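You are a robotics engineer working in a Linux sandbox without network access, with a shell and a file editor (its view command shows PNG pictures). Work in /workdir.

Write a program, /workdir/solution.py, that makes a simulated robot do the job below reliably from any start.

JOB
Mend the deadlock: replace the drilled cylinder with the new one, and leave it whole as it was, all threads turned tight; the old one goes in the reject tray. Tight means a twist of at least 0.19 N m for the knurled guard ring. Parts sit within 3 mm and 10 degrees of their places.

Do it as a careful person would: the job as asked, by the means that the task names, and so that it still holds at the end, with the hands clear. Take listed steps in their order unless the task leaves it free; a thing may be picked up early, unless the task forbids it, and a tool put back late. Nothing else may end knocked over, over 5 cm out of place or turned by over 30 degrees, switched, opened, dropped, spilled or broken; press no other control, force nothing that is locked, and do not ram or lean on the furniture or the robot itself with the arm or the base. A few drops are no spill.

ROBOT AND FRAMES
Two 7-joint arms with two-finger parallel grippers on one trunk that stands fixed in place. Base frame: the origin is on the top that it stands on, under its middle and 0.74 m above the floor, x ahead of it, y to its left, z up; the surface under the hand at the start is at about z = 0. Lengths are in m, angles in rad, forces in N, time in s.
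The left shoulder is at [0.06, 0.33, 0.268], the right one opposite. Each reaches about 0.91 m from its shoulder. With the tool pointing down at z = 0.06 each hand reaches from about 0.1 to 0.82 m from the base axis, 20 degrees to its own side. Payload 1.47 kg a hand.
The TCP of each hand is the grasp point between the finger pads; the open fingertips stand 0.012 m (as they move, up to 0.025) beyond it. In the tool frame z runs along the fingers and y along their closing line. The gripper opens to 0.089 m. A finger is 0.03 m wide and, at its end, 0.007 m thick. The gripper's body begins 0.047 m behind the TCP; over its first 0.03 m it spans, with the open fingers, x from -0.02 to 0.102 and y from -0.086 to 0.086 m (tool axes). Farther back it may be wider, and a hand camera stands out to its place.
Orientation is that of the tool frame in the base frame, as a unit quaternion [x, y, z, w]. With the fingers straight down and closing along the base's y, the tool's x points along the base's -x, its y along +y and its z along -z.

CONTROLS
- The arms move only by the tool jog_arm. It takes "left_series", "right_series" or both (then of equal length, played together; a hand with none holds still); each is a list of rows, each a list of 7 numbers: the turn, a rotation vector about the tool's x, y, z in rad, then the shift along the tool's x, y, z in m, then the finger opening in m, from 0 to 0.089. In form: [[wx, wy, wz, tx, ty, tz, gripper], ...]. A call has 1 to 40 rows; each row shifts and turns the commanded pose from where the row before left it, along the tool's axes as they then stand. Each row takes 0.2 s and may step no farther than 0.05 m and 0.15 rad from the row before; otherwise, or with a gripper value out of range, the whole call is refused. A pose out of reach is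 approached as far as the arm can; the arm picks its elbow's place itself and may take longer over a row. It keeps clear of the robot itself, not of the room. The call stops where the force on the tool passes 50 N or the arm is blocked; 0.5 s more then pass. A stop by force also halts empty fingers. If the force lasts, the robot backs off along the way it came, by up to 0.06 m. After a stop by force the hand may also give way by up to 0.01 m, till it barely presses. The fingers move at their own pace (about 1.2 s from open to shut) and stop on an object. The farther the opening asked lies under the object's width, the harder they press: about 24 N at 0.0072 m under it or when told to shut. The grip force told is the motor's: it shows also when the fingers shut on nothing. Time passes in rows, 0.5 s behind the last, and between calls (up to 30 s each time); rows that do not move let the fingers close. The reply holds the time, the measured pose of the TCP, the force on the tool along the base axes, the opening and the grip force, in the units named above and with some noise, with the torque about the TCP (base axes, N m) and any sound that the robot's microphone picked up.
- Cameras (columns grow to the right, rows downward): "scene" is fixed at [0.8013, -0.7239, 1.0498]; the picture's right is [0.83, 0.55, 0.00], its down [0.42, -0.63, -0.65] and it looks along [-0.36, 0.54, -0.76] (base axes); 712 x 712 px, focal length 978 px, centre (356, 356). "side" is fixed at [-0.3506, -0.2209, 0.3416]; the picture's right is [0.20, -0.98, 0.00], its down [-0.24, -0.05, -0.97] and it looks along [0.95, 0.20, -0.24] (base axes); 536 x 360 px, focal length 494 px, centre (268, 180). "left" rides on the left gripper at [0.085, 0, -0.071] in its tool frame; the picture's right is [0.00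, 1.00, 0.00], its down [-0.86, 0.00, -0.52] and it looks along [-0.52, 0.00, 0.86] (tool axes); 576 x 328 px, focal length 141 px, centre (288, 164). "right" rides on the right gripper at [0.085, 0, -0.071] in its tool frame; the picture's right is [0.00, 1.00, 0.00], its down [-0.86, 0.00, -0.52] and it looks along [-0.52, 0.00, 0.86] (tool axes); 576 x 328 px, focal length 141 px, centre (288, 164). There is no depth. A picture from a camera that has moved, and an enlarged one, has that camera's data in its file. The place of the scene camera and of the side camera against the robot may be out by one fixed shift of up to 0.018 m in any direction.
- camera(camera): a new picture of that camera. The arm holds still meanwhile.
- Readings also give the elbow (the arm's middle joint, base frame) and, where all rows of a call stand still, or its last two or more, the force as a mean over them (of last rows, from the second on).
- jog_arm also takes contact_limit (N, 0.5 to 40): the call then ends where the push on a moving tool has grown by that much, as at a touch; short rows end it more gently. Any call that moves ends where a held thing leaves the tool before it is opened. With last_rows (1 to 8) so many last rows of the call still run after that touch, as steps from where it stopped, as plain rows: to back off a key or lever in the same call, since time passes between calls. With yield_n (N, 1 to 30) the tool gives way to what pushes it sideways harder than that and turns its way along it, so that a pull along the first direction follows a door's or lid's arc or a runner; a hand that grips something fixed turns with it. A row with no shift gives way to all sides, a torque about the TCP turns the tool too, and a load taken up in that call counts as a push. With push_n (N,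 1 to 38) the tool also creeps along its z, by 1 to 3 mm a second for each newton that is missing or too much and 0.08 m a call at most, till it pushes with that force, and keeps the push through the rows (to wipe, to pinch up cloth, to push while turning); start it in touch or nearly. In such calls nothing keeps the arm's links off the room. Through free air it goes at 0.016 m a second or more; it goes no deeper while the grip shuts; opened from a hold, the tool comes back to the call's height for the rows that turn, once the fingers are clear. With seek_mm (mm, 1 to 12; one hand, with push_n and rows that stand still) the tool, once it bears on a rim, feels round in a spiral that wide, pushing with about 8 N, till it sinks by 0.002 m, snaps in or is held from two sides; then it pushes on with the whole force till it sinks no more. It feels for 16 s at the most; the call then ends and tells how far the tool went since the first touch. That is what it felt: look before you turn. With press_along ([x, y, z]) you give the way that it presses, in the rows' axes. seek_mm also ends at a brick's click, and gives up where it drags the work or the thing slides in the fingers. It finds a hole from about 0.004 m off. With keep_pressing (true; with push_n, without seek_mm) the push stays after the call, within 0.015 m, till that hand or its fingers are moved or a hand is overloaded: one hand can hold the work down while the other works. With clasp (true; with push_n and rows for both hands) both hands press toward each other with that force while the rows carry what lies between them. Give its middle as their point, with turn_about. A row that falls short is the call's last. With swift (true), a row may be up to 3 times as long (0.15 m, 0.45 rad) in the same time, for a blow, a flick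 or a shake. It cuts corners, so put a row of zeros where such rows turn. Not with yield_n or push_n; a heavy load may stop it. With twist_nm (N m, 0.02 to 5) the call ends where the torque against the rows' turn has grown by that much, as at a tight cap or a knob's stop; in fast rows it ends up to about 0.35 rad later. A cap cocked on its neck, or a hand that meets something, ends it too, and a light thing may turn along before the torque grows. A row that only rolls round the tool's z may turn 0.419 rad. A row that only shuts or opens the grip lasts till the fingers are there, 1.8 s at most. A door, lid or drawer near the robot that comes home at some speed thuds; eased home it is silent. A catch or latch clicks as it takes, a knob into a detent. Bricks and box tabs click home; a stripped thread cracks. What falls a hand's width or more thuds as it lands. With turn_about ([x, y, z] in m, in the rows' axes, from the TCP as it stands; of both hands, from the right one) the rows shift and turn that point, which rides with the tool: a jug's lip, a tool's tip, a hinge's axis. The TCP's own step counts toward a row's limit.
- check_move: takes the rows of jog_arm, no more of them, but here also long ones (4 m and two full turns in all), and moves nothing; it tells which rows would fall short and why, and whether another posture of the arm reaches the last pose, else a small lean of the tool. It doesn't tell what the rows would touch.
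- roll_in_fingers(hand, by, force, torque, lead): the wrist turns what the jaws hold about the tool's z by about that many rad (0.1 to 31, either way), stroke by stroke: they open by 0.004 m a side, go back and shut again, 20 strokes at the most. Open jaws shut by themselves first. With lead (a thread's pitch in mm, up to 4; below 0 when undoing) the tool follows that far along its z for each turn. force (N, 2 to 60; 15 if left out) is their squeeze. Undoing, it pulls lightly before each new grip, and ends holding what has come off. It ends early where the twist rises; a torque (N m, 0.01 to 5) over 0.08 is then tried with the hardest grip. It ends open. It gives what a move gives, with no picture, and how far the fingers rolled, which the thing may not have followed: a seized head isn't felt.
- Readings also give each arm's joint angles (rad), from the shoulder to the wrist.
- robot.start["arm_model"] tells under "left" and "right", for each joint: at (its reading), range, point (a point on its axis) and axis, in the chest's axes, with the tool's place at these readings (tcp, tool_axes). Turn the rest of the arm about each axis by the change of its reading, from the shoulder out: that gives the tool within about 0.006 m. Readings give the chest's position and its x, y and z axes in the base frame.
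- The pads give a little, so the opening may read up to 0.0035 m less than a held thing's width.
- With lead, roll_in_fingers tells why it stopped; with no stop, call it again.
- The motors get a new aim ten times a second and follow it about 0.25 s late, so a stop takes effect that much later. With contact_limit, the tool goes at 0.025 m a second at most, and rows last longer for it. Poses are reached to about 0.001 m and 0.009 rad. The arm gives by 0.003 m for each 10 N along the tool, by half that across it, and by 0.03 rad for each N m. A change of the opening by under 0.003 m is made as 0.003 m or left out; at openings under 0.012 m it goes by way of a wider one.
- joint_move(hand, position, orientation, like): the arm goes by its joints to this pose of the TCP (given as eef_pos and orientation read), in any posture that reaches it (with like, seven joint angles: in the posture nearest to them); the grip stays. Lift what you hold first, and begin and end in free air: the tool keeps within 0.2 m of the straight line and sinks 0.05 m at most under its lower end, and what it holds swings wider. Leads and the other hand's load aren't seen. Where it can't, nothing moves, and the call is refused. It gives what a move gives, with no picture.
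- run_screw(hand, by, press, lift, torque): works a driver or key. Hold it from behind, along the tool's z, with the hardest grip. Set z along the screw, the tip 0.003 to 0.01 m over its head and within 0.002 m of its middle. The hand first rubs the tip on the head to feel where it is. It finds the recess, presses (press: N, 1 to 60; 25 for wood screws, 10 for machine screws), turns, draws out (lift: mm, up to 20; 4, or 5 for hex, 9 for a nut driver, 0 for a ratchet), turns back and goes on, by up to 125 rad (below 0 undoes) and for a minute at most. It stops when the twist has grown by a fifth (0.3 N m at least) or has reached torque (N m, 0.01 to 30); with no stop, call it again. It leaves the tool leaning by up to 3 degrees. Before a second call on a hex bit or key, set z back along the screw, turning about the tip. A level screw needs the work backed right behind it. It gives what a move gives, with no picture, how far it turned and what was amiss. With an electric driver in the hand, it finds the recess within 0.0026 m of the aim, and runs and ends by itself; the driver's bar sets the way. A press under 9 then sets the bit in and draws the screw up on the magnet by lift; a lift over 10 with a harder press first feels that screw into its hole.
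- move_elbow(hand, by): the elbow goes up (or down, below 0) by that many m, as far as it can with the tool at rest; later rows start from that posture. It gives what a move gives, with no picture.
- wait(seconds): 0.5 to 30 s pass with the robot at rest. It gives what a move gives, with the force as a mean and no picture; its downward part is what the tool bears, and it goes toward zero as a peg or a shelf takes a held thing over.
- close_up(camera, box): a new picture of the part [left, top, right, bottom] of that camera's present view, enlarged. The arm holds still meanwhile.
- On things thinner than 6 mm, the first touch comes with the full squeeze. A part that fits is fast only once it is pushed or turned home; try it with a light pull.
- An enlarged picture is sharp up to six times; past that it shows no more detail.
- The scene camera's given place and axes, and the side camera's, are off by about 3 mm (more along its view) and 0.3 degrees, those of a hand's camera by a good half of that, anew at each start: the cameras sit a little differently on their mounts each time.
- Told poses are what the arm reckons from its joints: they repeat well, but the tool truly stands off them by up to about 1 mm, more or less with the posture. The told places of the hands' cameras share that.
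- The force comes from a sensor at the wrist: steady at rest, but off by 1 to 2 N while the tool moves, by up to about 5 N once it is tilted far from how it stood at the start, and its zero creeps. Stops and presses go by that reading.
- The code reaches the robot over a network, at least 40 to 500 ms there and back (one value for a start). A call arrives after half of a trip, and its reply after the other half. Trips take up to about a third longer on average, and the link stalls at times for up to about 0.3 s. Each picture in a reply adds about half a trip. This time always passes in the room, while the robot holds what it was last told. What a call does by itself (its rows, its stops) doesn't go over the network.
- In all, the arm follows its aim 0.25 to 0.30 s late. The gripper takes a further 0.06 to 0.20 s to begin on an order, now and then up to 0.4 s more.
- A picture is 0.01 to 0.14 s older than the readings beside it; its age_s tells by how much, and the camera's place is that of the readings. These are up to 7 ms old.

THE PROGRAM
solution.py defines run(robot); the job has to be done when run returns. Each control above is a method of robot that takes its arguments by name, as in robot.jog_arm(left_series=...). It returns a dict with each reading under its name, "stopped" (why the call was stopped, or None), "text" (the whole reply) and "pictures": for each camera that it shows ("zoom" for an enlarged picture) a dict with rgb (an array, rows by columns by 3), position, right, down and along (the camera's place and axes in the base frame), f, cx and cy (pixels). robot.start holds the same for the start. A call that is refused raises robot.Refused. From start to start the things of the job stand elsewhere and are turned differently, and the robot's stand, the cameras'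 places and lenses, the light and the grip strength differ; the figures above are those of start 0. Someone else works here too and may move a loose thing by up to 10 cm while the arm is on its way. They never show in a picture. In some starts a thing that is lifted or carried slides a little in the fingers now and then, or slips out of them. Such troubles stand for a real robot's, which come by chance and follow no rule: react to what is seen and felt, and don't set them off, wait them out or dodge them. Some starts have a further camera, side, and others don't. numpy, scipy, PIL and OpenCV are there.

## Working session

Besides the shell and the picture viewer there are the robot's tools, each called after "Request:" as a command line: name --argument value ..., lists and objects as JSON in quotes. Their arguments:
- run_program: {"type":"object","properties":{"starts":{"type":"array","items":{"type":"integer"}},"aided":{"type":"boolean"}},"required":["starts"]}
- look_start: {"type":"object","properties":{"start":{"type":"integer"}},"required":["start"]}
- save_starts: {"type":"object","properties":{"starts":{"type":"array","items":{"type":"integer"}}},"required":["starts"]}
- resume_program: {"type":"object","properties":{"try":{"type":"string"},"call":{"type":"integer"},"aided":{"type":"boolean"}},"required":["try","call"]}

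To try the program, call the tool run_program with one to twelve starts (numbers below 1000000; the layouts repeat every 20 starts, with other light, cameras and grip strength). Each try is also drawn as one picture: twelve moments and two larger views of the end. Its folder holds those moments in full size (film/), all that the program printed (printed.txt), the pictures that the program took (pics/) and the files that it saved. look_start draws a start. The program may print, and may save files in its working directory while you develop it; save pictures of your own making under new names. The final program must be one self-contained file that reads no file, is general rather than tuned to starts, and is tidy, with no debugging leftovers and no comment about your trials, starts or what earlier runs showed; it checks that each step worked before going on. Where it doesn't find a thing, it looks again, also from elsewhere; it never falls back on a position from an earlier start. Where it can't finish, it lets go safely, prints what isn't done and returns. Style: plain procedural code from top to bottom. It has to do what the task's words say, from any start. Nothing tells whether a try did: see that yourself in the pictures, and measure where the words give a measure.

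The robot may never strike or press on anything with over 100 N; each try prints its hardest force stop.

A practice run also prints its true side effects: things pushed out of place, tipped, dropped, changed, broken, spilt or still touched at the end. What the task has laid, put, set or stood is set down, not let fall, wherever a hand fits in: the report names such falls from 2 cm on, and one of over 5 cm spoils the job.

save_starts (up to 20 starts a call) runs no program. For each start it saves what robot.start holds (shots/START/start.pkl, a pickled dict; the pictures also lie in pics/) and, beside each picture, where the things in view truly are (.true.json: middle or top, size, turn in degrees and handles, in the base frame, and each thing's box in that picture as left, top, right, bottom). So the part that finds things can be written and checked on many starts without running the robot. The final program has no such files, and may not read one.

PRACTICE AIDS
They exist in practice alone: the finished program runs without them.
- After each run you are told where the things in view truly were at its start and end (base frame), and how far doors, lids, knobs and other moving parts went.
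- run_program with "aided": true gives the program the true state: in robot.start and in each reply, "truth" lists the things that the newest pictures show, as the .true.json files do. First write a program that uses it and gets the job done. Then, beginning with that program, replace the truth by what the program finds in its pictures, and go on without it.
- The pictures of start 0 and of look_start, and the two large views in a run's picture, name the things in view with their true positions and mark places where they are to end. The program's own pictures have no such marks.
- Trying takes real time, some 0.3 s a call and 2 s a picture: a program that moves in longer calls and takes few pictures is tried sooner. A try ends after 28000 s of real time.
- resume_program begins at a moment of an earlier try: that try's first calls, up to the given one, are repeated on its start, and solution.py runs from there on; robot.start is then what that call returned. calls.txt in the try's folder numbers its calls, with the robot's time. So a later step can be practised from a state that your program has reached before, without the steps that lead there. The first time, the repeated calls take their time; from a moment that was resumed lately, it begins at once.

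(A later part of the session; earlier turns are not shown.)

```bash
cd /workdir && sed -n 1,420p solution.py
```

```text
"""Mend the deadlock: guard ring and collar off, drilled cylinder into the tray, new one in, all back and tight.

A pose is six numbers: a place and a direction. The direction is the axis of a round part, or the long
side of a flat thing. Things are found by matching their outlines to the edges in the hand camera's pictures.
"""
import contextlib
import itertools
from types import SimpleNamespace

import cv2
import numpy as np
from scipy.ndimage import maximum_filter1d
from scipy.spatial.transform import Rotation

UP = np.array([0.0, 0.0, 1.0])
SHOULDERS = {'left': np.array([0.06, 0.33, 0.0]), 'right': np.array([0.06, -0.33, 0.0])}
UPPER_ARM, FOREARM, ELBOW_CRANK = 0.2977, 0.3512, 0.2225  # joint to joint, and the forearm's angle off that line
CASE_TOP, BOSS_TOP, BORE, TRAY_FLOOR = 0.044, 0.053, 0.0152, 0.004
HOVER = 0.115  # height of the empty hand between things
NEAREST = 0.215  # the upright hand comes no nearer to its shoulder's axis
TIGHT = 0.19  # N m
BLOCKED = 40  # the cost of a pose of the hand that runs into something
BEYOND = 1000  # the cost of one that the arm cannot take
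WRIST_RANGE = 2.4  # either way from the camera standing on the far side of the hand
LEAN_RANGE = (-0.6, 0.95)  # camera low, camera high

# Round parts. face, back: rims (radius, height over the middle) seen at each end. seat: height of the middle
# in the lock. depth: from the grasp point to the middle. tips: how far the shut fingers reach past that point.
# gap: the opening of the fingers on their way round it.
RING = SimpleNamespace(name='guard ring', radius=0.028, half=0.0147, seat=0.059, depth=0.0105, tips=0.0216, gap=0.070,
                       face=[(0.013, 0.0147), (0.025, 0.0135)], back=[(0.023, 0.0147), (0.028, 0.0147)])
COLLAR = SimpleNamespace(name='collar', radius=0.020, half=0.0075, seat=0.0605, depth=0.0185, tips=0.0236, gap=0.054,
                         face=[(0.016, 0.0075), (0.0189, 0.0075)], back=[(0.016, 0.0075), (0.0189, 0.0075)])
OLD = SimpleNamespace(name='drilled cylinder', radius=0.0145, half=0.020, seat=0.0504, depth=0.030, tips=0.0247,
                      gap=0.048, face=[(0.0137, 0.020)], back=[(0.0137, 0.020)])
NEW = SimpleNamespace(**{**vars(OLD), 'name': 'new cylinder'})
PARTS = (RING, COLLAR, OLD, NEW)

S = SimpleNamespace()  # the robot, its last reply and what is known of the bench


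class Setback(Exception):
    """A step went wrong in a way that another look and another try may mend."""


class Unfinished(Exception):
    """The job cannot be carried on."""


# ---------------------------------------------------------------- geometry

def unit(angle):
    return np.stack([np.cos(angle), np.sin(angle), 0 * angle], -1)


def bearing(vector):
    return np.arctan2(vector[..., 1], vector[..., 0])


def wrap(angle):
    return (angle + np.pi) % (2 * np.pi) - np.pi


def normal(vector):
    return vector / np.linalg.norm(vector, axis=-1, keepdims=True)


def apart(a, b):
    return np.linalg.norm(a[..., :2] - b[..., :2], axis=-1)


def at(point, height):
    return np.array([point[0], point[1], height])


def local(pose, points):
    """Points in the frame of a flat thing: along its long side, across it and up."""
    return (points[..., :3] - pose[:3]) @ np.stack([pose[3:], np.cross(UP, pose[3:]), UP], 1)


def disc(middle, radius, step):
    ticks = np.arange(-int(radius / step), int(radius / step) + 1) * step
    shifts = np.stack(np.meshgrid(ticks, ticks, [0.0]), -1).reshape(-1, 3)
    return middle[:3] + shifts[np.linalg.norm(shifts, axis=1) <= radius]


def poses_of(places, directions):
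    places, directions = np.reshape(places, (-1, 3)), np.reshape(directions, (-1, 3))
    return np.hstack([np.repeat(places, len(directions), 0), np.tile(directions, (len(places), 1))])


def rectangle(u0, u1, v0, v1, z):
    return [(u0, v0, z), (u1, v0, z), (u1, v1, z), (u0, v1, z), (u0, v0, z)]


def circle(u, v, z, radius):
    return np.array([u, v, z]) + radius * unit(np.linspace(0, 2 * np.pi, 17))


def drawing(name, spacing, *lines):
    """A flat thing, as points with the pieces of line that they stand for."""
    points, pieces = [], []
    for line in lines:
        for a, b in zip(np.array(line)[:-1], np.array(line)[1:]):
            count = int(np.ceil(np.linalg.norm(b - a) / spacing))
            points += [a + (b - a) * (k + 0.5) / count for k in range(count)]
            pieces += [(b - a) / count] * count
    return SimpleNamespace(name=name, points=np.array(points), pieces=np.array(pieces))


# The case is drawn about its boss, whose notch points to its right; the keyed face is drawn the same way round.
CASE = drawing('lock', 0.015, rectangle(-0.075, 0.095, -0.065, 0.065, CASE_TOP),
               rectangle(0.039, 0.087, -0.056, -0.030, CASE_TOP),
               circle(0, 0, 0.0725, 0.0255), circle(0, 0, 0.0737, 0.013))
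TRAY = drawing('reject tray', 0.012, rectangle(-0.065, 0.065, -0.055, 0.055, 0.03),
               rectangle(-0.062, 0.062, -0.052, 0.052, 0.03))
LEAFLET = drawing('leaflet', 0.02, [(-0.21, 0.149, 0.265), (-0.21, 0, 0), (0.21, 0, 0), (0.21, 0.149, 0.265)])
KEYWAY = np.array([(0.0002, -0.0012, 0), (-0.0005, -0.0042, 0), (0.0007, -0.0068, 0), (0.0001, -0.0098, 0)])
KEY_FACE = drawing('keyway', 0.001, KEYWAY - [0.0005, 0, 0], KEYWAY + [0.0005, 0, 0], circle(0, -0.004, 0, 0.0066))


# ---------------------------------------------------------------- matching outlines to pictures

def project(view, points):
    d = points - view.position
    scale = view.f / np.maximum(d @ view.along, 1e-3)
    return np.stack([view.cx + scale * (d @ view.right), view.cy + scale * (d @ view.down)], -1) - 0.5


def sample(image, pixels):
    """The image at these pixels, and zero outside it."""
    flat = np.clip(pixels, -9, 9999).reshape(-1, 2).astype(np.float32)
    rows = np.resize(flat, (len(flat) // 1000 + 1, 1000, 2))
    found = cv2.remap(image, rows, None, cv2.INTER_LINEAR).reshape((-1,) + image.shape[2:])
    return found[:len(flat)].reshape(pixels.shape[:-1] + image.shape[2:])


def camera_of(picture):
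    keys = ('position', 'right', 'down', 'along', 'f', 'cx', 'cy')
    return SimpleNamespace(**{key: np.array(picture[key], float) for key in keys})


def make_view(picture):
    """A picture with its camera, its colours as logarithms, and its thinned edges as doubled-angle vectors."""
    view = camera_of(picture)
    view.colour = cv2.GaussianBlur(np.log(np.asarray(picture['rgb'], np.float32) + 20), (0, 0), 1.1)
    gx, gy = cv2.Sobel(view.colour, -1, 1, 0), cv2.Sobel(view.colour, -1, 0, 1)
    doubled = np.dstack([(gx * gx - gy * gy).sum(2), 2 * (gx * gy).sum(2)])
    power = np.linalg.norm(doubled, axis=2)
    across = unit(bearing(doubled) / 2)[..., :2]
    grid = np.indices(power.shape)[::-1].transpose(1, 2, 0)
    crest = (power >= sample(power, grid + across)) & (power > sample(power, grid - across))
    view.edges = (doubled * (crest / (power + 0.03 + 8 * np.median(power)))[..., None]).astype(np.float32)
    view.widened = {}
    return view


def widened_edges(view, pixels):
    level = round(2 * np.log2(max(pixels, 1.0)))
    if level not in view.widened:
        sigma = 2 ** (level / 2)
        wide = cv2.GaussianBlur(view.edges, (0, 0), sigma) * (2.5 * sigma)
        view.widened[level] = wide / np.maximum(np.linalg.norm(wide, axis=2, keepdims=True), 1)
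    return view.widened[level]


def outline(thing, poses, eye):
    """Points on the edges of a thing in each pose as seen from the eye, and the piece of edge at each.

    A rim seen edge-on counts for little, since any straight edge would match it.
    """
    middle, axis = poses[:, None, :3], normal(poses[:, None, 3:])
    if thing not in PARTS:
        axes = np.concatenate([axis, np.cross(UP, axis), UP + 0 * axis], 1)
        return middle + thing.points @ axes, thing.pieces @ axes
    rise = ((eye - middle) * axis).sum(-1, keepdims=True)
    front = eye - middle - rise * axis
    openness = np.minimum(0.1 + 1.5 * np.abs(rise) / np.linalg.norm(eye - middle, axis=-1, keepdims=True), 1)
    graze = np.arccos(np.minimum(thing.radius / np.linalg.norm(front, axis=-1, keepdims=True), 1))
    front, axis = normal(front), axis * np.sign(rise)
    side = np.cross(axis, front)
    whole = np.linspace(0, 2 * np.pi, 28, endpoint=False)[None, :, None]
    arcs = [(np.where(rise > 0, face[0], back[0]), np.where(rise > 0, face[1], back[1]), whole)
            for face, back in zip(thing.face, thing.back)]
    in_boss = (apart(middle, S.lock)[..., None] < 0.008) & (thing.radius < BORE)
    foot = np.maximum(0.0008 - thing.half, in_boss * BOSS_TOP - middle[..., 2:])
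    arcs.append((thing.radius, foot, graze * np.linspace(-0.9, 0.9, 10)[:, None]))
    points, pieces = [], []
    for radius, height, angle in arcs:
        points.append(middle + height * axis + radius * (np.cos(angle) * front + np.sin(angle) * side))
        length = radius * (angle[:, 1:2] - angle[:, :1]) * (openness if angle is whole else 1)
        pieces.append(length * (np.cos(angle) * side - np.sin(angle) * front))
    heights = foot + (thing.half - foot) * np.linspace(0.1, 0.8, 6)[:, None]
    for sign in (-1, 1):
        points.append(middle + heights * axis + thing.radius * (np.cos(graze) * front + sign * np.sin(graze) * side))
        pieces.append(0.14 * (thing.half - foot) * axis + 0 * heights)
    return np.concatenate(points, 1), np.concatenate(pieces, 1)


def match(thing, poses, views, slack):
    """For each pose, the share of the outline that has an edge of the same direction within the slack."""
    total = 0
    for view in views:
        points, pieces = outline(thing, poses, view.position)
        pixels = project(view, points)
        dx, dy = np.moveaxis(project(view, points + 0.01 * pieces) - pixels, -1, 0)
        length = np.hypot(dx, dy) + 1e-9
        distance = np.linalg.norm(poses[:, :3].mean(0) - view.position)
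        edge = sample(widened_edges(view, slack * view.f / distance), pixels)
        agreement = (edge[..., 0] * (dy * dy - dx * dx) - edge[..., 1] * 2 * dx * dy) / length ** 2
        weight = np.linalg.norm(pieces, axis=-1)
        total = total + (np.maximum(agreement, 0) * weight).sum(1) / weight.sum(1)
    return total / len(views)


def refine(thing, pose, views, freedom, step, slack):
    """Climbs from a pose to the best match nearby; freedom(pose) lists the ways in which it may change."""
    while step > slack / 3:
        for _ in range(6):
            ways = np.array(freedom(pose))
            trials = pose + step * np.array(list(itertools.product((0, -1, 1), repeat=len(ways)))) @ ways
            scores = match(thing, trials, views, max(step, slack))
            best = np.argmax(scores)
            pose = np.r_[trials[best, :3], normal(trials[best, 3:])]
            if best == 0:
                break
        step /= 1.6
    return pose, scores[best]


def fit(thing, poses, views, freedom, step, slack, tries=4, credit=lambda thing, pose: 1):
    """The best pose and its score, refined from the most promising of the given poses, which lie a step apart."""
    if not len(poses):
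        return None, 0.0
    scores = np.concatenate([match(thing, poses[k:k + 2000], views, step) for k in range(0, len(poses), 2000)])
    results = []
    while len(results) < tries and scores.max() >= 0:
        best = poses[np.argmax(scores)]
        pose, score = refine(thing, best, views, freedom, max(0.7 * step, slack), slack)
        results.append((pose, score * credit(thing, pose)))
        scores[(np.linalg.norm(poses[:, :3] - best[:3], axis=1) < 2.1 * step) & (poses[:, 3:] @ best[3:] > 0.8)] = -1
    return max(results, key=lambda result: result[1])


def shift(direction):
    return np.r_[direction, 0, 0, 0]


def sliding(pose):
    return [shift([1, 0, 0]), shift([0, 1, 0])]


def turning(size):
    """Freedom of a flat thing of about this size."""
    return lambda pose: sliding(pose) + [np.r_[0, 0, 0, np.cross(UP, pose[3:]) / size]]


def standing(view):
    """Freedom of an upright part whose height is in doubt, as seen in one view."""
    return lambda pose: sliding(pose) + [shift(2 * normal(pose[:3] - view.position))]


def tumbling(pose):
    first = normal(np.cross(pose[3:], np.eye(3)[np.argmin(np.abs(pose[3:]))]))
    return sliding(pose) + [shift(UP), np.r_[0, 0, 0, 60 * first], np.r_[0, 0, 0, 60 * np.cross(pose[3:], first)]]


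def yellowness(views, points):
    """How yellow these points look, on average over the views that show them."""
    red, green, blue = np.moveaxis(np.array([sample(view.colour, project(view, points)) for view in views]), -1, 0)
    shown = blue > 2.9
    return (np.minimum(red - blue, 2.5 * (green - blue)) * shown).sum(0) / np.maximum(shown.sum(0), 1)


def red_patches(views):
    """Places where the views agree on a crimson patch of the case's size, the likeliest first."""
    step = 0.005
    grid = np.stack(np.meshgrid(np.arange(-0.1, 0.85, step), np.arange(-0.8, 0.8, step), [CASE_TOP]), -1)[:, :, 0]
    votes = 0
    for view in views:
        red, green, blue = np.moveaxis(view.colour, 2, 0)
        purple = red + blue - 2 * green
        crimson = np.clip((purple - np.median(purple) - 0.28) / 0.2, 0, 1) * (red - green > 0.25) * (red > blue)
        flat = sample(crimson.astype(np.float32), project(view, grid))
        near, around = (cv2.GaussianBlur(flat, (0, 0), size / step) for size in (0.06, 0.14))
        votes = votes + np.maximum(near - around, 0)
    places = []
    while votes.max() > 0.08:
        places.append(at(grid[np.unravel_index(np.argmax(votes), votes.shape)], 0))
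        votes[apart(grid, places[-1]) < 0.15] = 0
    return places


# ---------------------------------------------------------------- what stands on the bench

def block(pose, along=(0, 0), across=(0, 0), radius=0.0, top=1.0, rake=0.0):
    """An upright obstacle with a rounded rectangle for its foot; with a rake it leans back."""
    frame = np.r_[at(pose, 0), pose[3:] if along[0] < along[1] else unit(0.0)]
    return SimpleNamespace(frame=frame, sides=np.array([along, across]).T, radius=radius, top=top, rake=rake)


def beside(obstacle, points):
    """How far points are from an obstacle's sides; below zero inside them."""
    flat = local(obstacle.frame, points)[..., :2] - obstacle.rake * points[..., 2:3] * [0, 1]
    out = np.maximum(obstacle.sides[0] - flat, flat - obstacle.sides[1])
    return np.linalg.norm(np.maximum(out, 0), axis=-1) + np.minimum(out.max(-1), 0) - obstacle.radius


def room(obstacle, points):
    side, over = beside(obstacle, points), points[..., 2] - obstacle.top
    return np.hypot(np.maximum(side, 0), np.maximum(over, 0)) + np.minimum(np.maximum(side, over), 0)


def extent(part, upward):
    """How far a part reaches under its middle when its axis has this upward share."""
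    return part.half * np.abs(upward) + part.radius * np.sqrt(np.maximum(1 - upward ** 2, 0))


def case_block():
    return block(S.lock, (-0.075, 0.095), (-0.065, 0.065), top=CASE_TOP)


def tray_block():
    return block(S.tray, (-0.065, 0.065), (-0.055, 0.055), top=0.03)


def leaflet_block():
    return block(S.leaflet, (-0.21, 0.21), (0, 0.2), top=0.27, rake=0.56)


def tall_obstacles():
    """The leaflet, the post between the arms and the feet of the arms."""
    feet = [block(foot, radius=0.075, top=0.17) for foot in SHOULDERS.values()]
    return [leaflet_block(), block(np.zeros(3), radius=0.08)] + feet


def low_obstacles(handled):
    """The lock, the walls of the tray and the parts other than the one being handled."""
    found = [case_block(), block(S.lock, radius=0.0225, top=BOSS_TOP),
             block(S.lock, (-0.092, 0), (-0.015, 0.015), top=0.035), block(S.lock, (-0.07, 0.07), (0, 0.09), top=0.01)]
    for edge in (-1, 1):
        found.append(block(S.tray, (-0.064, 0.064), (0.054 * edge,) * 2, radius=0.002, top=0.03))
        found.append(block(S.tray, (0.0635 * edge - 0.001, 0.0635 * edge + 0.001), (-0.055, 0.055), top=0.03))
    for part in PARTS:
        if part.name != handled.name and part.name in S.where:
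            pose = S.where[part.name]
            found.append(block(pose, radius=part.radius, top=pose[2] + extent(part, pose[5])))
    return found + [block(place, radius=0.04, top=0.04) for place in S.taken]


def floor_under(points):
    return np.select([beside(case_block(), points) < 0, beside(tray_block(), points) < 0], [CASE_TOP, TRAY_FLOOR], 0.0)


def plausibility(part, pose):
    """A part that would hang in the air, or sit in the case or the leaflet, is likelier a chance pattern of edges."""
    if apart(pose, S.lock) < 0.035:
        return 1 if pose[2] > part.seat - 0.005 else 0.3
    if beside(leaflet_block(), pose[:3]) < 0.007:
        return 0.3
    lowest = pose[2] - extent(part, pose[5])
    propped = any(apart(pose, other) < 0.04 for other in loose_others(part))
    return 1 if propped or min(abs(lowest), abs(lowest - floor_under(pose))) < 0.007 else 0.55


def on_lock(pose):
    return apart(pose, S.lock) < 0.004 and pose[5] > 0.98


def loose_others(part):
    return [pose for name, pose in S.where.items() if name != part.name and not on_lock(pose)]


# ---------------------------------------------------------------- moving the arm

def reading(name):
    return S.reply[S.hand + '_' + name]


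def tool():
    return np.array(reading('eef_pos')), Rotation.from_quat(reading('orientation')).as_matrix()


def other_hand():
    return 'left' if S.hand == 'right' else 'right'


def heading(points):
    return bearing(points[..., :3] - SHOULDERS[S.hand])


def reach(points):
    return apart(points, SHOULDERS[S.hand])


def facing(yaw, lean):
    """Tool axes with the camera's side toward the yaw and the closing line level, leaning about that line."""
    side, cos, sin = unit(yaw), np.cos(lean)[..., None], np.sin(lean)[..., None]
    return np.stack([cos * side + sin * UP, np.cross(side, UP), sin * side - cos * UP], -1)


def posture():
    """The tool's place, its yaw counted from the arm's heading (the wrist), and its lean."""
    point, axes = tool()
    joints = reading('joint angles')
    rolled = (joints[6] + joints[4] * np.cos(joints[5])) * np.sign(SHOULDERS[S.hand][1])
    wrist = rolled + wrap(bearing(axes[:, 1]) + np.pi / 2 - heading(point) - rolled)
    return point, wrist, np.arctan2(axes[2, 0], -axes[2, 2])


def arm_shape(points, yaws, leans):
    """For poses of the tool, elbow up: the span from shoulder to wrist, the wrist's bend and its last joint."""
    axes = facing(yaws, leans)
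    along, forearm = axes[..., 2], unit(heading(points))
    for _ in range(5):
        offset = normal(forearm - (forearm * along).sum(-1, keepdims=True) * along)
        centre = points - 0.247 * along - 0.076 * offset - SHOULDERS[S.hand] - 0.268 * UP
        span = np.linalg.norm(centre, axis=-1, keepdims=True)
        at_wrist = np.arccos(np.minimum((span ** 2 + FOREARM ** 2 - UPPER_ARM ** 2) / (2 * FOREARM * span), 1))
        pitch = np.arccos(centre[..., 2:] / span) + at_wrist + ELBOW_CRANK
```

```bash
cd /workdir && sed -n 420,820p solution.py
```

```text
        pitch = np.arccos(centre[..., 2:] / span) + at_wrist + ELBOW_CRANK
        forearm = np.sin(pitch) * unit(bearing(centre)) + np.cos(pitch) * UP
    wrists = wrap(yaws - heading(points))
    last = np.arctan2((offset * axes[..., 1]).sum(-1), (offset * axes[..., 0]).sum(-1))
    return span[..., 0], np.arccos((forearm * along).sum(-1)), wrists + wrap(last - wrists)


def hand_shape(points, axes, gap, tips):
    """The hand in each of these poses as balls, with their radii: fingers, body, camera and wrist."""
    pairs = [(0.008, gap / 2 + 0.004, tips - 0.007, 0.007), (-0.008, gap / 2 + 0.004, tips - 0.007, 0.007),
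             (0, gap / 2 + 0.008, -0.008, 0.016), (0, gap / 2 + 0.022, -0.038, 0.018), (0, 0.06, -0.072, 0.026)]
    body = [(0.085, 0, -0.071, 0.028), (-0.03, 0, -0.092, 0.028), (0, 0, -0.1, 0.04)]
    wrist = [(0, 0, z, 0.06) for z in (-0.19, -0.25, -0.31)]
    balls = np.array(pairs + [(x, -y, z, r) for x, y, z, r in pairs] + body + wrist)
    return points[:, None] + balls[:, :3] @ axes.transpose(0, 2, 1), balls[:, 3]


def gripping(part):
    return reading('gripper_force') > 5 and -0.006 < reading('grip_width') - 2 * part.radius < 0.005


def jog(rows, **options):
    """Plays rows of turn and shift; returns why they were stopped, if they were."""
    rows = [[float(value) for value in row] + [S.gap] for row in rows]
    for k in range(0, len(rows), 40):
        S.reply = S.robot.jog_arm(**{S.hand + '_series': rows[k:k + 40]}, **options)
        if S.held and not gripping(S.held):
            part = S.held
            let_go_of(part)
            raise Setback(f'the {part.name} slipped out of the fingers')
        if S.reply['stopped']:
            return S.reply['stopped']
    return None


def follow(stations, step=0.045, **options):
    """Goes through poses of the tool. Only a move that feels for contact may end short of the last one."""
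    point, axes = tool()
    rows = []
    for goal, goal_axes in stations:
        turn = Rotation.from_matrix(axes.T @ goal_axes).as_rotvec()
        count = int(max(np.linalg.norm(goal - point) / step, np.linalg.norm(turn) / 0.148)) + 1
        for _ in range(count):
            rows.append(np.r_[turn, axes.T @ (goal - point)] / count)
            axes = axes @ Rotation.from_rotvec(turn / count).as_matrix()
        point = goal
    stopped = jog(rows, **options)
    if not (stopped and options) and (stopped or np.linalg.norm(tool()[0] - point) > 0.006):
        S.balked.append((point, axes))
        raise Setback(f'the arm fell short ({stopped or "out of reach"})')
    return stopped


def rise(height, **options):
    point, wrist, lean = posture()
    if height > point[2] + 0.001:
        return follow([(at(point, height), facing(heading(point) + wrist, lean))], 0.02, **options)
    return None


def lower(point, axes, force):
    return follow([(point, axes)], 0.005, contact_limit=force)


def carrying_height(point, axes):
    """The least height of the tool at this place that keeps its load clear of everything under it."""
    offset, axis = axes @ S.hold[:3], axes @ S.hold[3:]
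    tops = [thing.top + 0.016 - max(beside(thing, point + offset) - 0.04, 0) for thing in low_obstacles(S.held)]
    return max(tops + [0.046]) + extent(S.held, axis[2]) - offset[2] + 0.1 * max(abs(axes[2, 0]) - 0.35, 0)


def travel(goal, wrist, lean=0.0):
    """Swings the arm about its shoulder to a place, turning the hand only while it is upright.

    The elbow is put back on top first, before the upper arm can roll over. A load rides just over what is
    under it, and the hand rises where it would touch the leaflet.
    """
    if abs(reading('joint angles')[2]) > 0.4:
        S.reply = S.robot.move_elbow(hand=S.hand, by=0.15)
    point, first_wrist, first_lean = posture()
    first = np.array([heading(point), reach(point), point[2], first_wrist, first_lean])
    last = np.array([first[0] + wrap(heading(goal) - first[0]), reach(goal), goal[2], wrist, lean])
    corners = [first, last]
    if max(abs(first_lean), abs(lean)) > 0.08 and abs(wrist - first_wrist) > 0.15:
        corners[1:1] = [np.r_[end[0], max(end[1], NEAREST), end[2:4], 0] for end in corners]
    path = []
    for start, end in zip(corners, corners[1:]):
        change = end - start
        length = np.linalg.norm([change[0] * (start[1] + end[1]) / 2, change[1], 0 if S.held else change[2]])
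        angle = max(abs(change[3]), np.hypot(change[0] + change[3], change[4]))
        count = int(max(length / (0.022 if S.held else 0.036), angle / 0.14)) + 1
        path.extend(np.linspace(start, end, count + 1)[1:])
    swings, radii, heights, turns, tilts = np.array(path).T
    places, axes = SHOULDERS[S.hand] + radii[:, None] * unit(swings), facing(swings + turns, tilts)
    places[:, 2] = list(map(carrying_height, places, axes)) if S.held else heights
    for _ in range(0 if S.leaflet is None else 25):
        middles, sizes = hand_shape(places, axes, S.gap, 0.04)
        places[:, 2] += 0.01 * maximum_filter1d((room(leaflet_block(), middles) - sizes).min(1) < 0.012, 3)
    follow(zip(places, axes))


def roll(angle, rate, sink=0.0, **options):
    """Turns the tool about its own axis, anticlockwise from above, by so much a row."""
    count = int(abs(angle) / rate) + 1
    return jog([[0, 0, -angle / count, 0, 0, sink / count]] * count, **options)


def fingers(gap):
    S.gap = gap
    jog([[0] * 6])


def make_room(point):
    """Swings the idle arm aside if its hand is near this place, and no farther along the bench than it must."""
    working, S.hand = S.hand, other_hand()
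    try:
        here, wrist, _ = posture()
        if apart(here, point) < 0.245:
            swings = np.arange(0, 1.2, 0.02)
            outward = np.sign(SHOULDERS[S.hand][1])
            arc = SHOULDERS[S.hand] + max(reach(here), 0.5) * unit(heading(here) + swings * outward)
            crowding = np.maximum(0.27 - apart(arc, point), 0) + np.maximum(0.27 - apart(arc, S.lock), 0)
            straying = np.maximum(apart(arc, S.lock) - max(apart(here, S.lock), 0.36), 0)
            aside = at(arc[np.argmin(crowding + 3 * straying + 0.001 * swings)], 0.36)
            if np.linalg.norm(aside - here) > 0.015:
                S.gap = 0.089
                rise(0.34)
                travel(aside, wrist)
    finally:
        S.hand = working


# ---------------------------------------------------------------- choosing how the hand stands

def awkwardness(part, points, yaws, leans):
    """A cost for each way to hold a part: nearness to obstacles, the limits of the arm, leaning and turning."""
    axes = facing(yaws, leans)
    middles, sizes = hand_shape(points, axes, part.gap, part.tips)
    over_bench = middles[..., 2] + 0.015 * (sizes < 0.017)
    gaps = np.stack([room(thing, middles) for thing in low_obstacles(part) + tall_obstacles()] + [over_bench]) - sizes
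    cost = (np.maximum(1 - gaps / 0.015, 0) ** 2).sum((0, 2)) + BLOCKED * (gaps.min((0, 2)) < 0)
    for place, tried in S.balked:
        cost += BLOCKED * (apart(place, points) < 0.025) * (np.abs((axes * tried).sum(1)).min(1) > np.cos(0.3))
    wrists = wrap(yaws - heading(points))
    beyond = np.abs(wrists) > WRIST_RANGE
    for lift, share in ((0, 1), (0.09, 1), (0.09, 0.65), (0.09, 0.3)):
        span, bend, last = arm_shape(points + lift * UP, yaws, share * leans)
        beyond |= (bend < 0.25) | (np.abs(last) > 2.85) | (share == 1) & ((span < 0.138) | (span > 0.625))
    return cost + BEYOND * beyond + 3 * np.abs(leans) + 0.1 * np.abs(wrists - posture()[1])


def combinations(*choices):
    picks = np.indices([len(choice) for choice in choices]).reshape(len(choices), -1)
    return [np.asarray(choice)[pick] for choice, pick in zip(choices, picks)]


def plan_grip(part, pose, goal):
    """Place, yaw and lean of the tool for a grip that lets a part go on to its goal, and how awkward that grip is."""
    middle, axis = pose[:3], pose[3:]
    upright, seated = abs(axis[2]) > 0.99, on_lock(pose)
    yaws = heading(middle) + np.arange(-23, 24) / 10 if upright else bearing(axis) + np.array([0, np.pi])
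    leans, offsets = ([0.0], [0.0]) if seated else (np.arange(-6, 10) / 10, [0, -0.005, 0.005])
    yaws, leans, offsets = combinations(yaws, leans, offsets)
    over_floor = middle[2] - (BOSS_TOP if apart(middle, S.lock) < 0.01 else floor_under(middle))
    tips_clear = part.tips + (0.0025 + 0.015 * np.abs(np.sin(leans)) - over_floor) / np.cos(leans)
    depths = np.maximum(part.depth if upright else 0.012, tips_clear)
    points = middle - depths[:, None] * facing(yaws, leans)[..., 2] + offsets[:, None] * unit(yaws)
    hindrance = awkwardness(part, points, yaws, leans)
    cost = hindrance + 3 * (offsets != 0)
    if goal == 'lock':
        righted = leans + np.clip(np.arctan2(unit(yaws) @ axis, axis[2]), -np.pi / 2, np.pi / 2)
        cost += 12 * np.maximum(np.abs(righted - np.clip(righted, *LEAN_RANGE)) - 0.1, 0)
        if axis[2] > 0.99:
            final_yaws = yaws + bearing(S.lock[3:]) - S.turn[part.name] if part.name in S.turn else heading(S.lock)
            cost += 10 * ((np.abs(wrap(final_yaws - heading(S.lock))) > WRIST_RANGE - 0.1) | (leans != 0))
    best = np.argmin(cost)
    return points[best], yaws[best], leans[best], hindrance[best]


def held_tilt():
    """The lean of the tool at which the held part is upright."""
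    return np.arctan2(S.hold[3], -S.hold[5])


def lock_yaw(part, twist=0.0):
    """The yaw of the tool at which the held part is turned as the lock needs it."""
    if part.name in S.turn:
        return bearing(S.lock[3:]) + twist - S.hold_turn + np.pi / 2
    return heading(S.lock) + posture()[1]


def plan_release(part, goal):
    """Place, yaw and lean of the tool for setting the held part down in the tray or on a clear piece of bench.

    A place on the bench must also leave room for the grip that takes the part on from there.
    """
    tilt = held_tilt()
    if goal == 'tray':
        places, leans = disc(S.tray, 0.021, 0.01), np.arange(-12, 19) / 20
    else:
        places, leans = disc(S.lock, 0.27, 0.025), np.unique(np.clip(tilt + np.arange(-2, 3) * np.pi / 2, *LEAN_RANGE))
        free = np.min([beside(thing, places) for thing in low_obstacles(part) + tall_obstacles() + [tray_block()]], 0)
        idle = np.array(S.reply[other_hand() + '_eef_pos'])
        free = np.min([free, reach(places) - 0.18, apart(places, idle) - 0.15], 0)
        places = places[free >= min(0.07, np.sort(free)[-10])]
    places, wrists, leans = combinations(places, np.arange(-11, 12) / 5, leans)
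    yaws, tilts = heading(places) + wrists, wrap(tilt - leans)
    middles = places + (floor_under(places) + extent(part, np.cos(tilts)))[:, None] * UP
    points = middles - facing(yaws, leans) @ S.hold[:3]
    cost = awkwardness(part, points, yaws, leans)
    if goal == 'tray':
        cost += 5 * apart(places, S.tray)
    else:
        quarters = np.round(tilts / (np.pi / 2))
        rocking = np.abs(tilts - quarters * np.pi / 2)
        cost += 8 * apart(places, S.lock) + 10 * np.maximum(np.abs(reach(places) - 0.42) - 0.1, 0)
        cost += 12 * np.maximum(local(S.leaflet, places)[:, 1] + 0.08, 0)
        cost += 30 * rocking ** 2 + 50 * (rocking > 0.4) + 15 * np.abs(quarters)
        upright, wrist = quarters == 0, wrap(lock_yaw(part) - heading(S.lock))
        next_points = np.where(upright[:, None], middles + part.depth * UP, points + 0.01 * UP)
        next_yaws = yaws + upright * (np.clip(wrist, 0.2 - WRIST_RANGE, WRIST_RANGE - 0.2) - wrist)
        next_leans = np.select([quarters == 1, quarters == -1], LEAN_RANGE, 0.0)
        cost += np.minimum(awkwardness(part, next_points, next_yaws, next_leans), 12)
    best = np.argmin(cost)
    return points[best], yaws[best], leans[best]


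# ---------------------------------------------------------------- looking

def hand_view(picture):
    view = make_view(picture)
    view.position = view.position + tool()[1] @ S.camera_error
    return view


def wide_view():
    return hand_view(S.robot.camera(camera=S.hand)['pictures'][S.hand])


def close_view(middle, radius):
    """An enlarged picture of what lies within a radius of a point."""
    point, axes = tool()
    start = S.robot.start
    camera, size = camera_of(start['pictures'][S.hand]), start['pictures'][S.hand]['rgb'].shape[1::-1]
    moved = axes @ Rotation.from_quat(start[S.hand + '_orientation']).as_matrix().T
    camera.position = point + moved @ (camera.position - start[S.hand + '_eef_pos'])
    camera.right, camera.down, camera.along = moved @ camera.right, moved @ camera.down, moved @ camera.along
    half = max(camera.f * radius / np.linalg.norm(middle[:3] - camera.position), 27)
    pixel = np.clip(project(camera, middle[:3]), 27, np.array(size) - 27)
    box = np.r_[np.maximum(pixel - half, 0), np.minimum(pixel + half, size)]
    return hand_view(S.robot.close_up(camera=S.hand, box=[int(value) for value in box])['pictures']['zoom'])


def look_around(middle, radius):
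    """Three views of a region from a clear place above it, a third of a turn apart."""
    stands = disc(at(middle, 0), 0.3, 0.01)
    crowded = np.abs(reach(stands) - 0.41) > (0.205 if apart(middle, S.lock) < 0.01 else 0.17)
    if S.leaflet is not None:
        crowded |= np.min([beside(thing, stands) for thing in tall_obstacles()], 0) < 0.07
    stand = at(stands[np.argmin(apart(stands, middle) + crowded)], max(HOVER, 0.095 + 0.62 * radius))
    make_room(stand)
    S.gap = 0.089
    rise(min(stand[2], 0.31))
    views = []
    for wrist in np.array([2.1, 0, -2.1]) * (1 if posture()[1] > 0 else -1):
        travel(stand, wrist)
        views.append(wide_view() if radius > 0.25 else close_view(middle, radius + 0.015))
    return views


def find_lock():
    """Finds the case from afar, takes the nearer arm over it and measures it from there; returns those views."""
    views = [make_view(picture) for picture in S.robot.start['pictures'].values()]
    every_way = unit(np.arange(0, 2 * np.pi, 0.1))
    for _ in range(4):
        places = red_patches(views)
        if places:
            guesses = poses_of(disc(places[0], 0.07, 0.008), every_way)
            fits = [fit(CASE, guesses, [view], turning(0.08), 0.008, 0.002, 2) for view in views]
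            S.lock = max(fits, key=lambda found: found[1])[0]
            S.hand = min(SHOULDERS, key=lambda hand: apart(S.lock, SHOULDERS[hand]))
        else:
            S.hand = other_hand()
            S.lock = np.r_[at(tool()[0], 0), unit(0.0)]
        rise(0.31)
        close = look_around(S.lock, 0.33)
        S.lock, score = fit(CASE, poses_of(disc(S.lock, 0.05, 0.006), every_way), close, turning(0.08), 0.006, 0.0015)
        if score > 0.4:
            return close
        views = close + [make_view(S.robot.camera(camera='scene')['pictures']['scene'])]
    raise Unfinished('the lock was not found')


def find_leaflet(views):
    """The leaflet stands behind the lock; if it is not made out, that whole side is kept clear."""
    behind = np.cross(UP, S.lock[3:])
    directions = unit(bearing(S.lock[3:]) + np.arange(-0.6, 0.61, 0.06))
    guesses = poses_of(disc(S.lock[:3] + 0.17 * behind, 0.2, 0.012), directions)
    pose, score = fit(LEAFLET, guesses, views, turning(0.2), 0.012, 0.002)
    S.leaflet = pose if score > 0.25 else np.r_[S.lock[:3] + 0.1 * behind, S.lock[3:]]


def spot_tray(views, middle, radius):
    places = disc(at(middle, 0), radius, 0.007)
    places = places[yellowness(views, places + TRAY_FLOOR * UP) > S.bench_tint + 0.15]
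    pose, score = fit(TRAY, poses_of(places, unit(np.arange(0, np.pi, 0.1))), views, turning(0.06), 0.007, 0.0015)
    if score > 0.3:
        S.tray = pose
    return score > 0.3


def find_tray():
    """Looks for the tray from above its last place, then ever farther about the lock."""
    for middle, radius in ((S.lock if S.tray is None else S.tray, 0.24), (S.lock, 0.4)):
        if spot_tray(look_around(middle, radius), middle, radius):
            return
    raise Unfinished('the reject tray was not found')


def calibrate():
    """Views of the guard ring from three sides give the lock's axis and the true place of the camera on the hand."""
    equations, places = [], []
    for wrist in np.array([2.1, 0, -2.1]) * np.sign(posture()[1]):
        travel(at(S.lock, HOVER - 0.005), wrist)
        view = close_view(at(S.lock, 0.068), 0.036)
        guesses = poses_of(disc(at(S.lock, RING.seat), 0.01, 0.0015), UP)
        pose, score = fit(RING, guesses, [view], standing(view), 0.0015, 0.0002)
        if score > 0.4:
            equations.append(np.hstack([np.eye(3)[:, :2], -tool()[1]]))
            places.append(pose[:3] - RING.seat * UP)
    if len(places) < 2:
        raise Unfinished('the guard ring was not made out on the lock')
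    solution = np.linalg.lstsq(np.vstack(equations), np.hstack(places), rcond=None)[0]
    S.lock[:2], S.camera_error = solution[:2], S.camera_error + solution[2:]


def brassiness(part, pose, views):
    """How much yellower than the bench a part looks just inside its outline."""
    edges = [outline(part, pose[None], view.position)[0][0] for view in views]
    tints = [yellowness([view], 0.75 * edge + 0.25 * edge.mean(0)) for view, edge in zip(views, edges)]
    return np.percentile(tints, 70) - S.bench_tint


def right_colour(part, pose, views):
    """Away from the lock, the two cylinders are told apart by the brass of the new one."""
    return part in (RING, COLLAR) or on_lock(pose) or (brassiness(part, pose, views) > 0.13) == (part is NEW)


def keyway_turn(view, top):
    """How the new cylinder with its top at this point is turned; None if it shows no keyway."""
    guesses = poses_of(top, unit(np.arange(0, 2 * np.pi, 0.08)))
    pose, score = fit(KEY_FACE, guesses, [view], turning(0.007), 0.0005, 0.0002, 2)
    return bearing(pose[3:]) if score > 0.3 else None


def keyway_end(pose, views):
    """The pose of the new cylinder with its axis toward the end that bears the dark keyway."""
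    if abs(pose[5]) > 0.9:
        upward = pose[3:] * np.sign(pose[5])
        return np.r_[pose[:3], -upward if keyway_turn(views[-1], pose[:3] + NEW.half * upward) is None else upward]
    across = normal(np.cross(pose[3:], UP))
    spread = disc(np.zeros(3), 0.011, 0.0004) @ np.array([across, np.cross(pose[3:], across), pose[3:]])
    marks = []
    for axis in (pose[3:], -pose[3:]):
        view = max(views, key=lambda one: normal(one.position - pose[:3]) @ axis)
        shades = sample(view.colour, project(view, pose[:3] + NEW.half * axis + spread))[:, 0]
        marks.append(np.median(shades) - np.percentile(shades, 1.5))
    return np.r_[pose[:3], pose[3:] * (1 if marks[0] > marks[1] else -1)]


def resting_poses(part, places, fallen):
    """The ways in which a part can stand at these places; if it has fallen, it may also lie, or rest on another."""
    floors = places * [1, 1, 0] + floor_under(places)[:, None] * UP
    for other in loose_others(part) if fallen else []:
        floors = np.vstack([floors, places[apart(places, other) < 0.025] * [1, 1, 0] + 2 * other[2] * UP])
    poses = [poses_of(floors + part.half * UP, UP)]
    if fallen:
        poses.append(poses_of(floors + part.radius * UP, unit(np.arange(16 if part is RING else 8) * np.pi / 8)))
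    if fallen and part is RING:
        poses.append(poses_of(floors + part.half * UP, -UP))
    if len(places) and apart(places, S.lock).min() < 0.01:
        poses.append(poses_of([at(S.lock, part.seat + lift) for lift in np.arange(0, 0.027, 0.002)], UP))
    return np.vstack(poses)


def spot_part(part, views, middle, radius, wrong):
    """The likeliest pose of a part in these views, leaving out places that were tried in vain."""
    places = disc(at(middle, 0), radius, 0.004)
    for pose in wrong + S.vacant:
        places = places[apart(places, pose) > 0.015]
    ruled_out = tall_obstacles() + ([] if part.name in S.where else [block(S.tray, radius=0.115)])
    places = places[np.min([beside(thing, places) for thing in ruled_out], 0) > -0.02]
    if part is NEW:
        places = places[yellowness(views, places + (floor_under(places) + 0.017)[:, None] * UP) > S.bench_tint + 0.08]
    guesses = resting_poses(part, places, part.name in S.where)
    for other in [] if wrong else loose_others(part):
        guesses = guesses[np.linalg.norm(guesses[:, :3] - other[:3], axis=1) > 0.018]
    return fit(part, guesses, views, tumbling, 0.004, 0.0008, 10, plausibility)


def glance(part, goal):
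```

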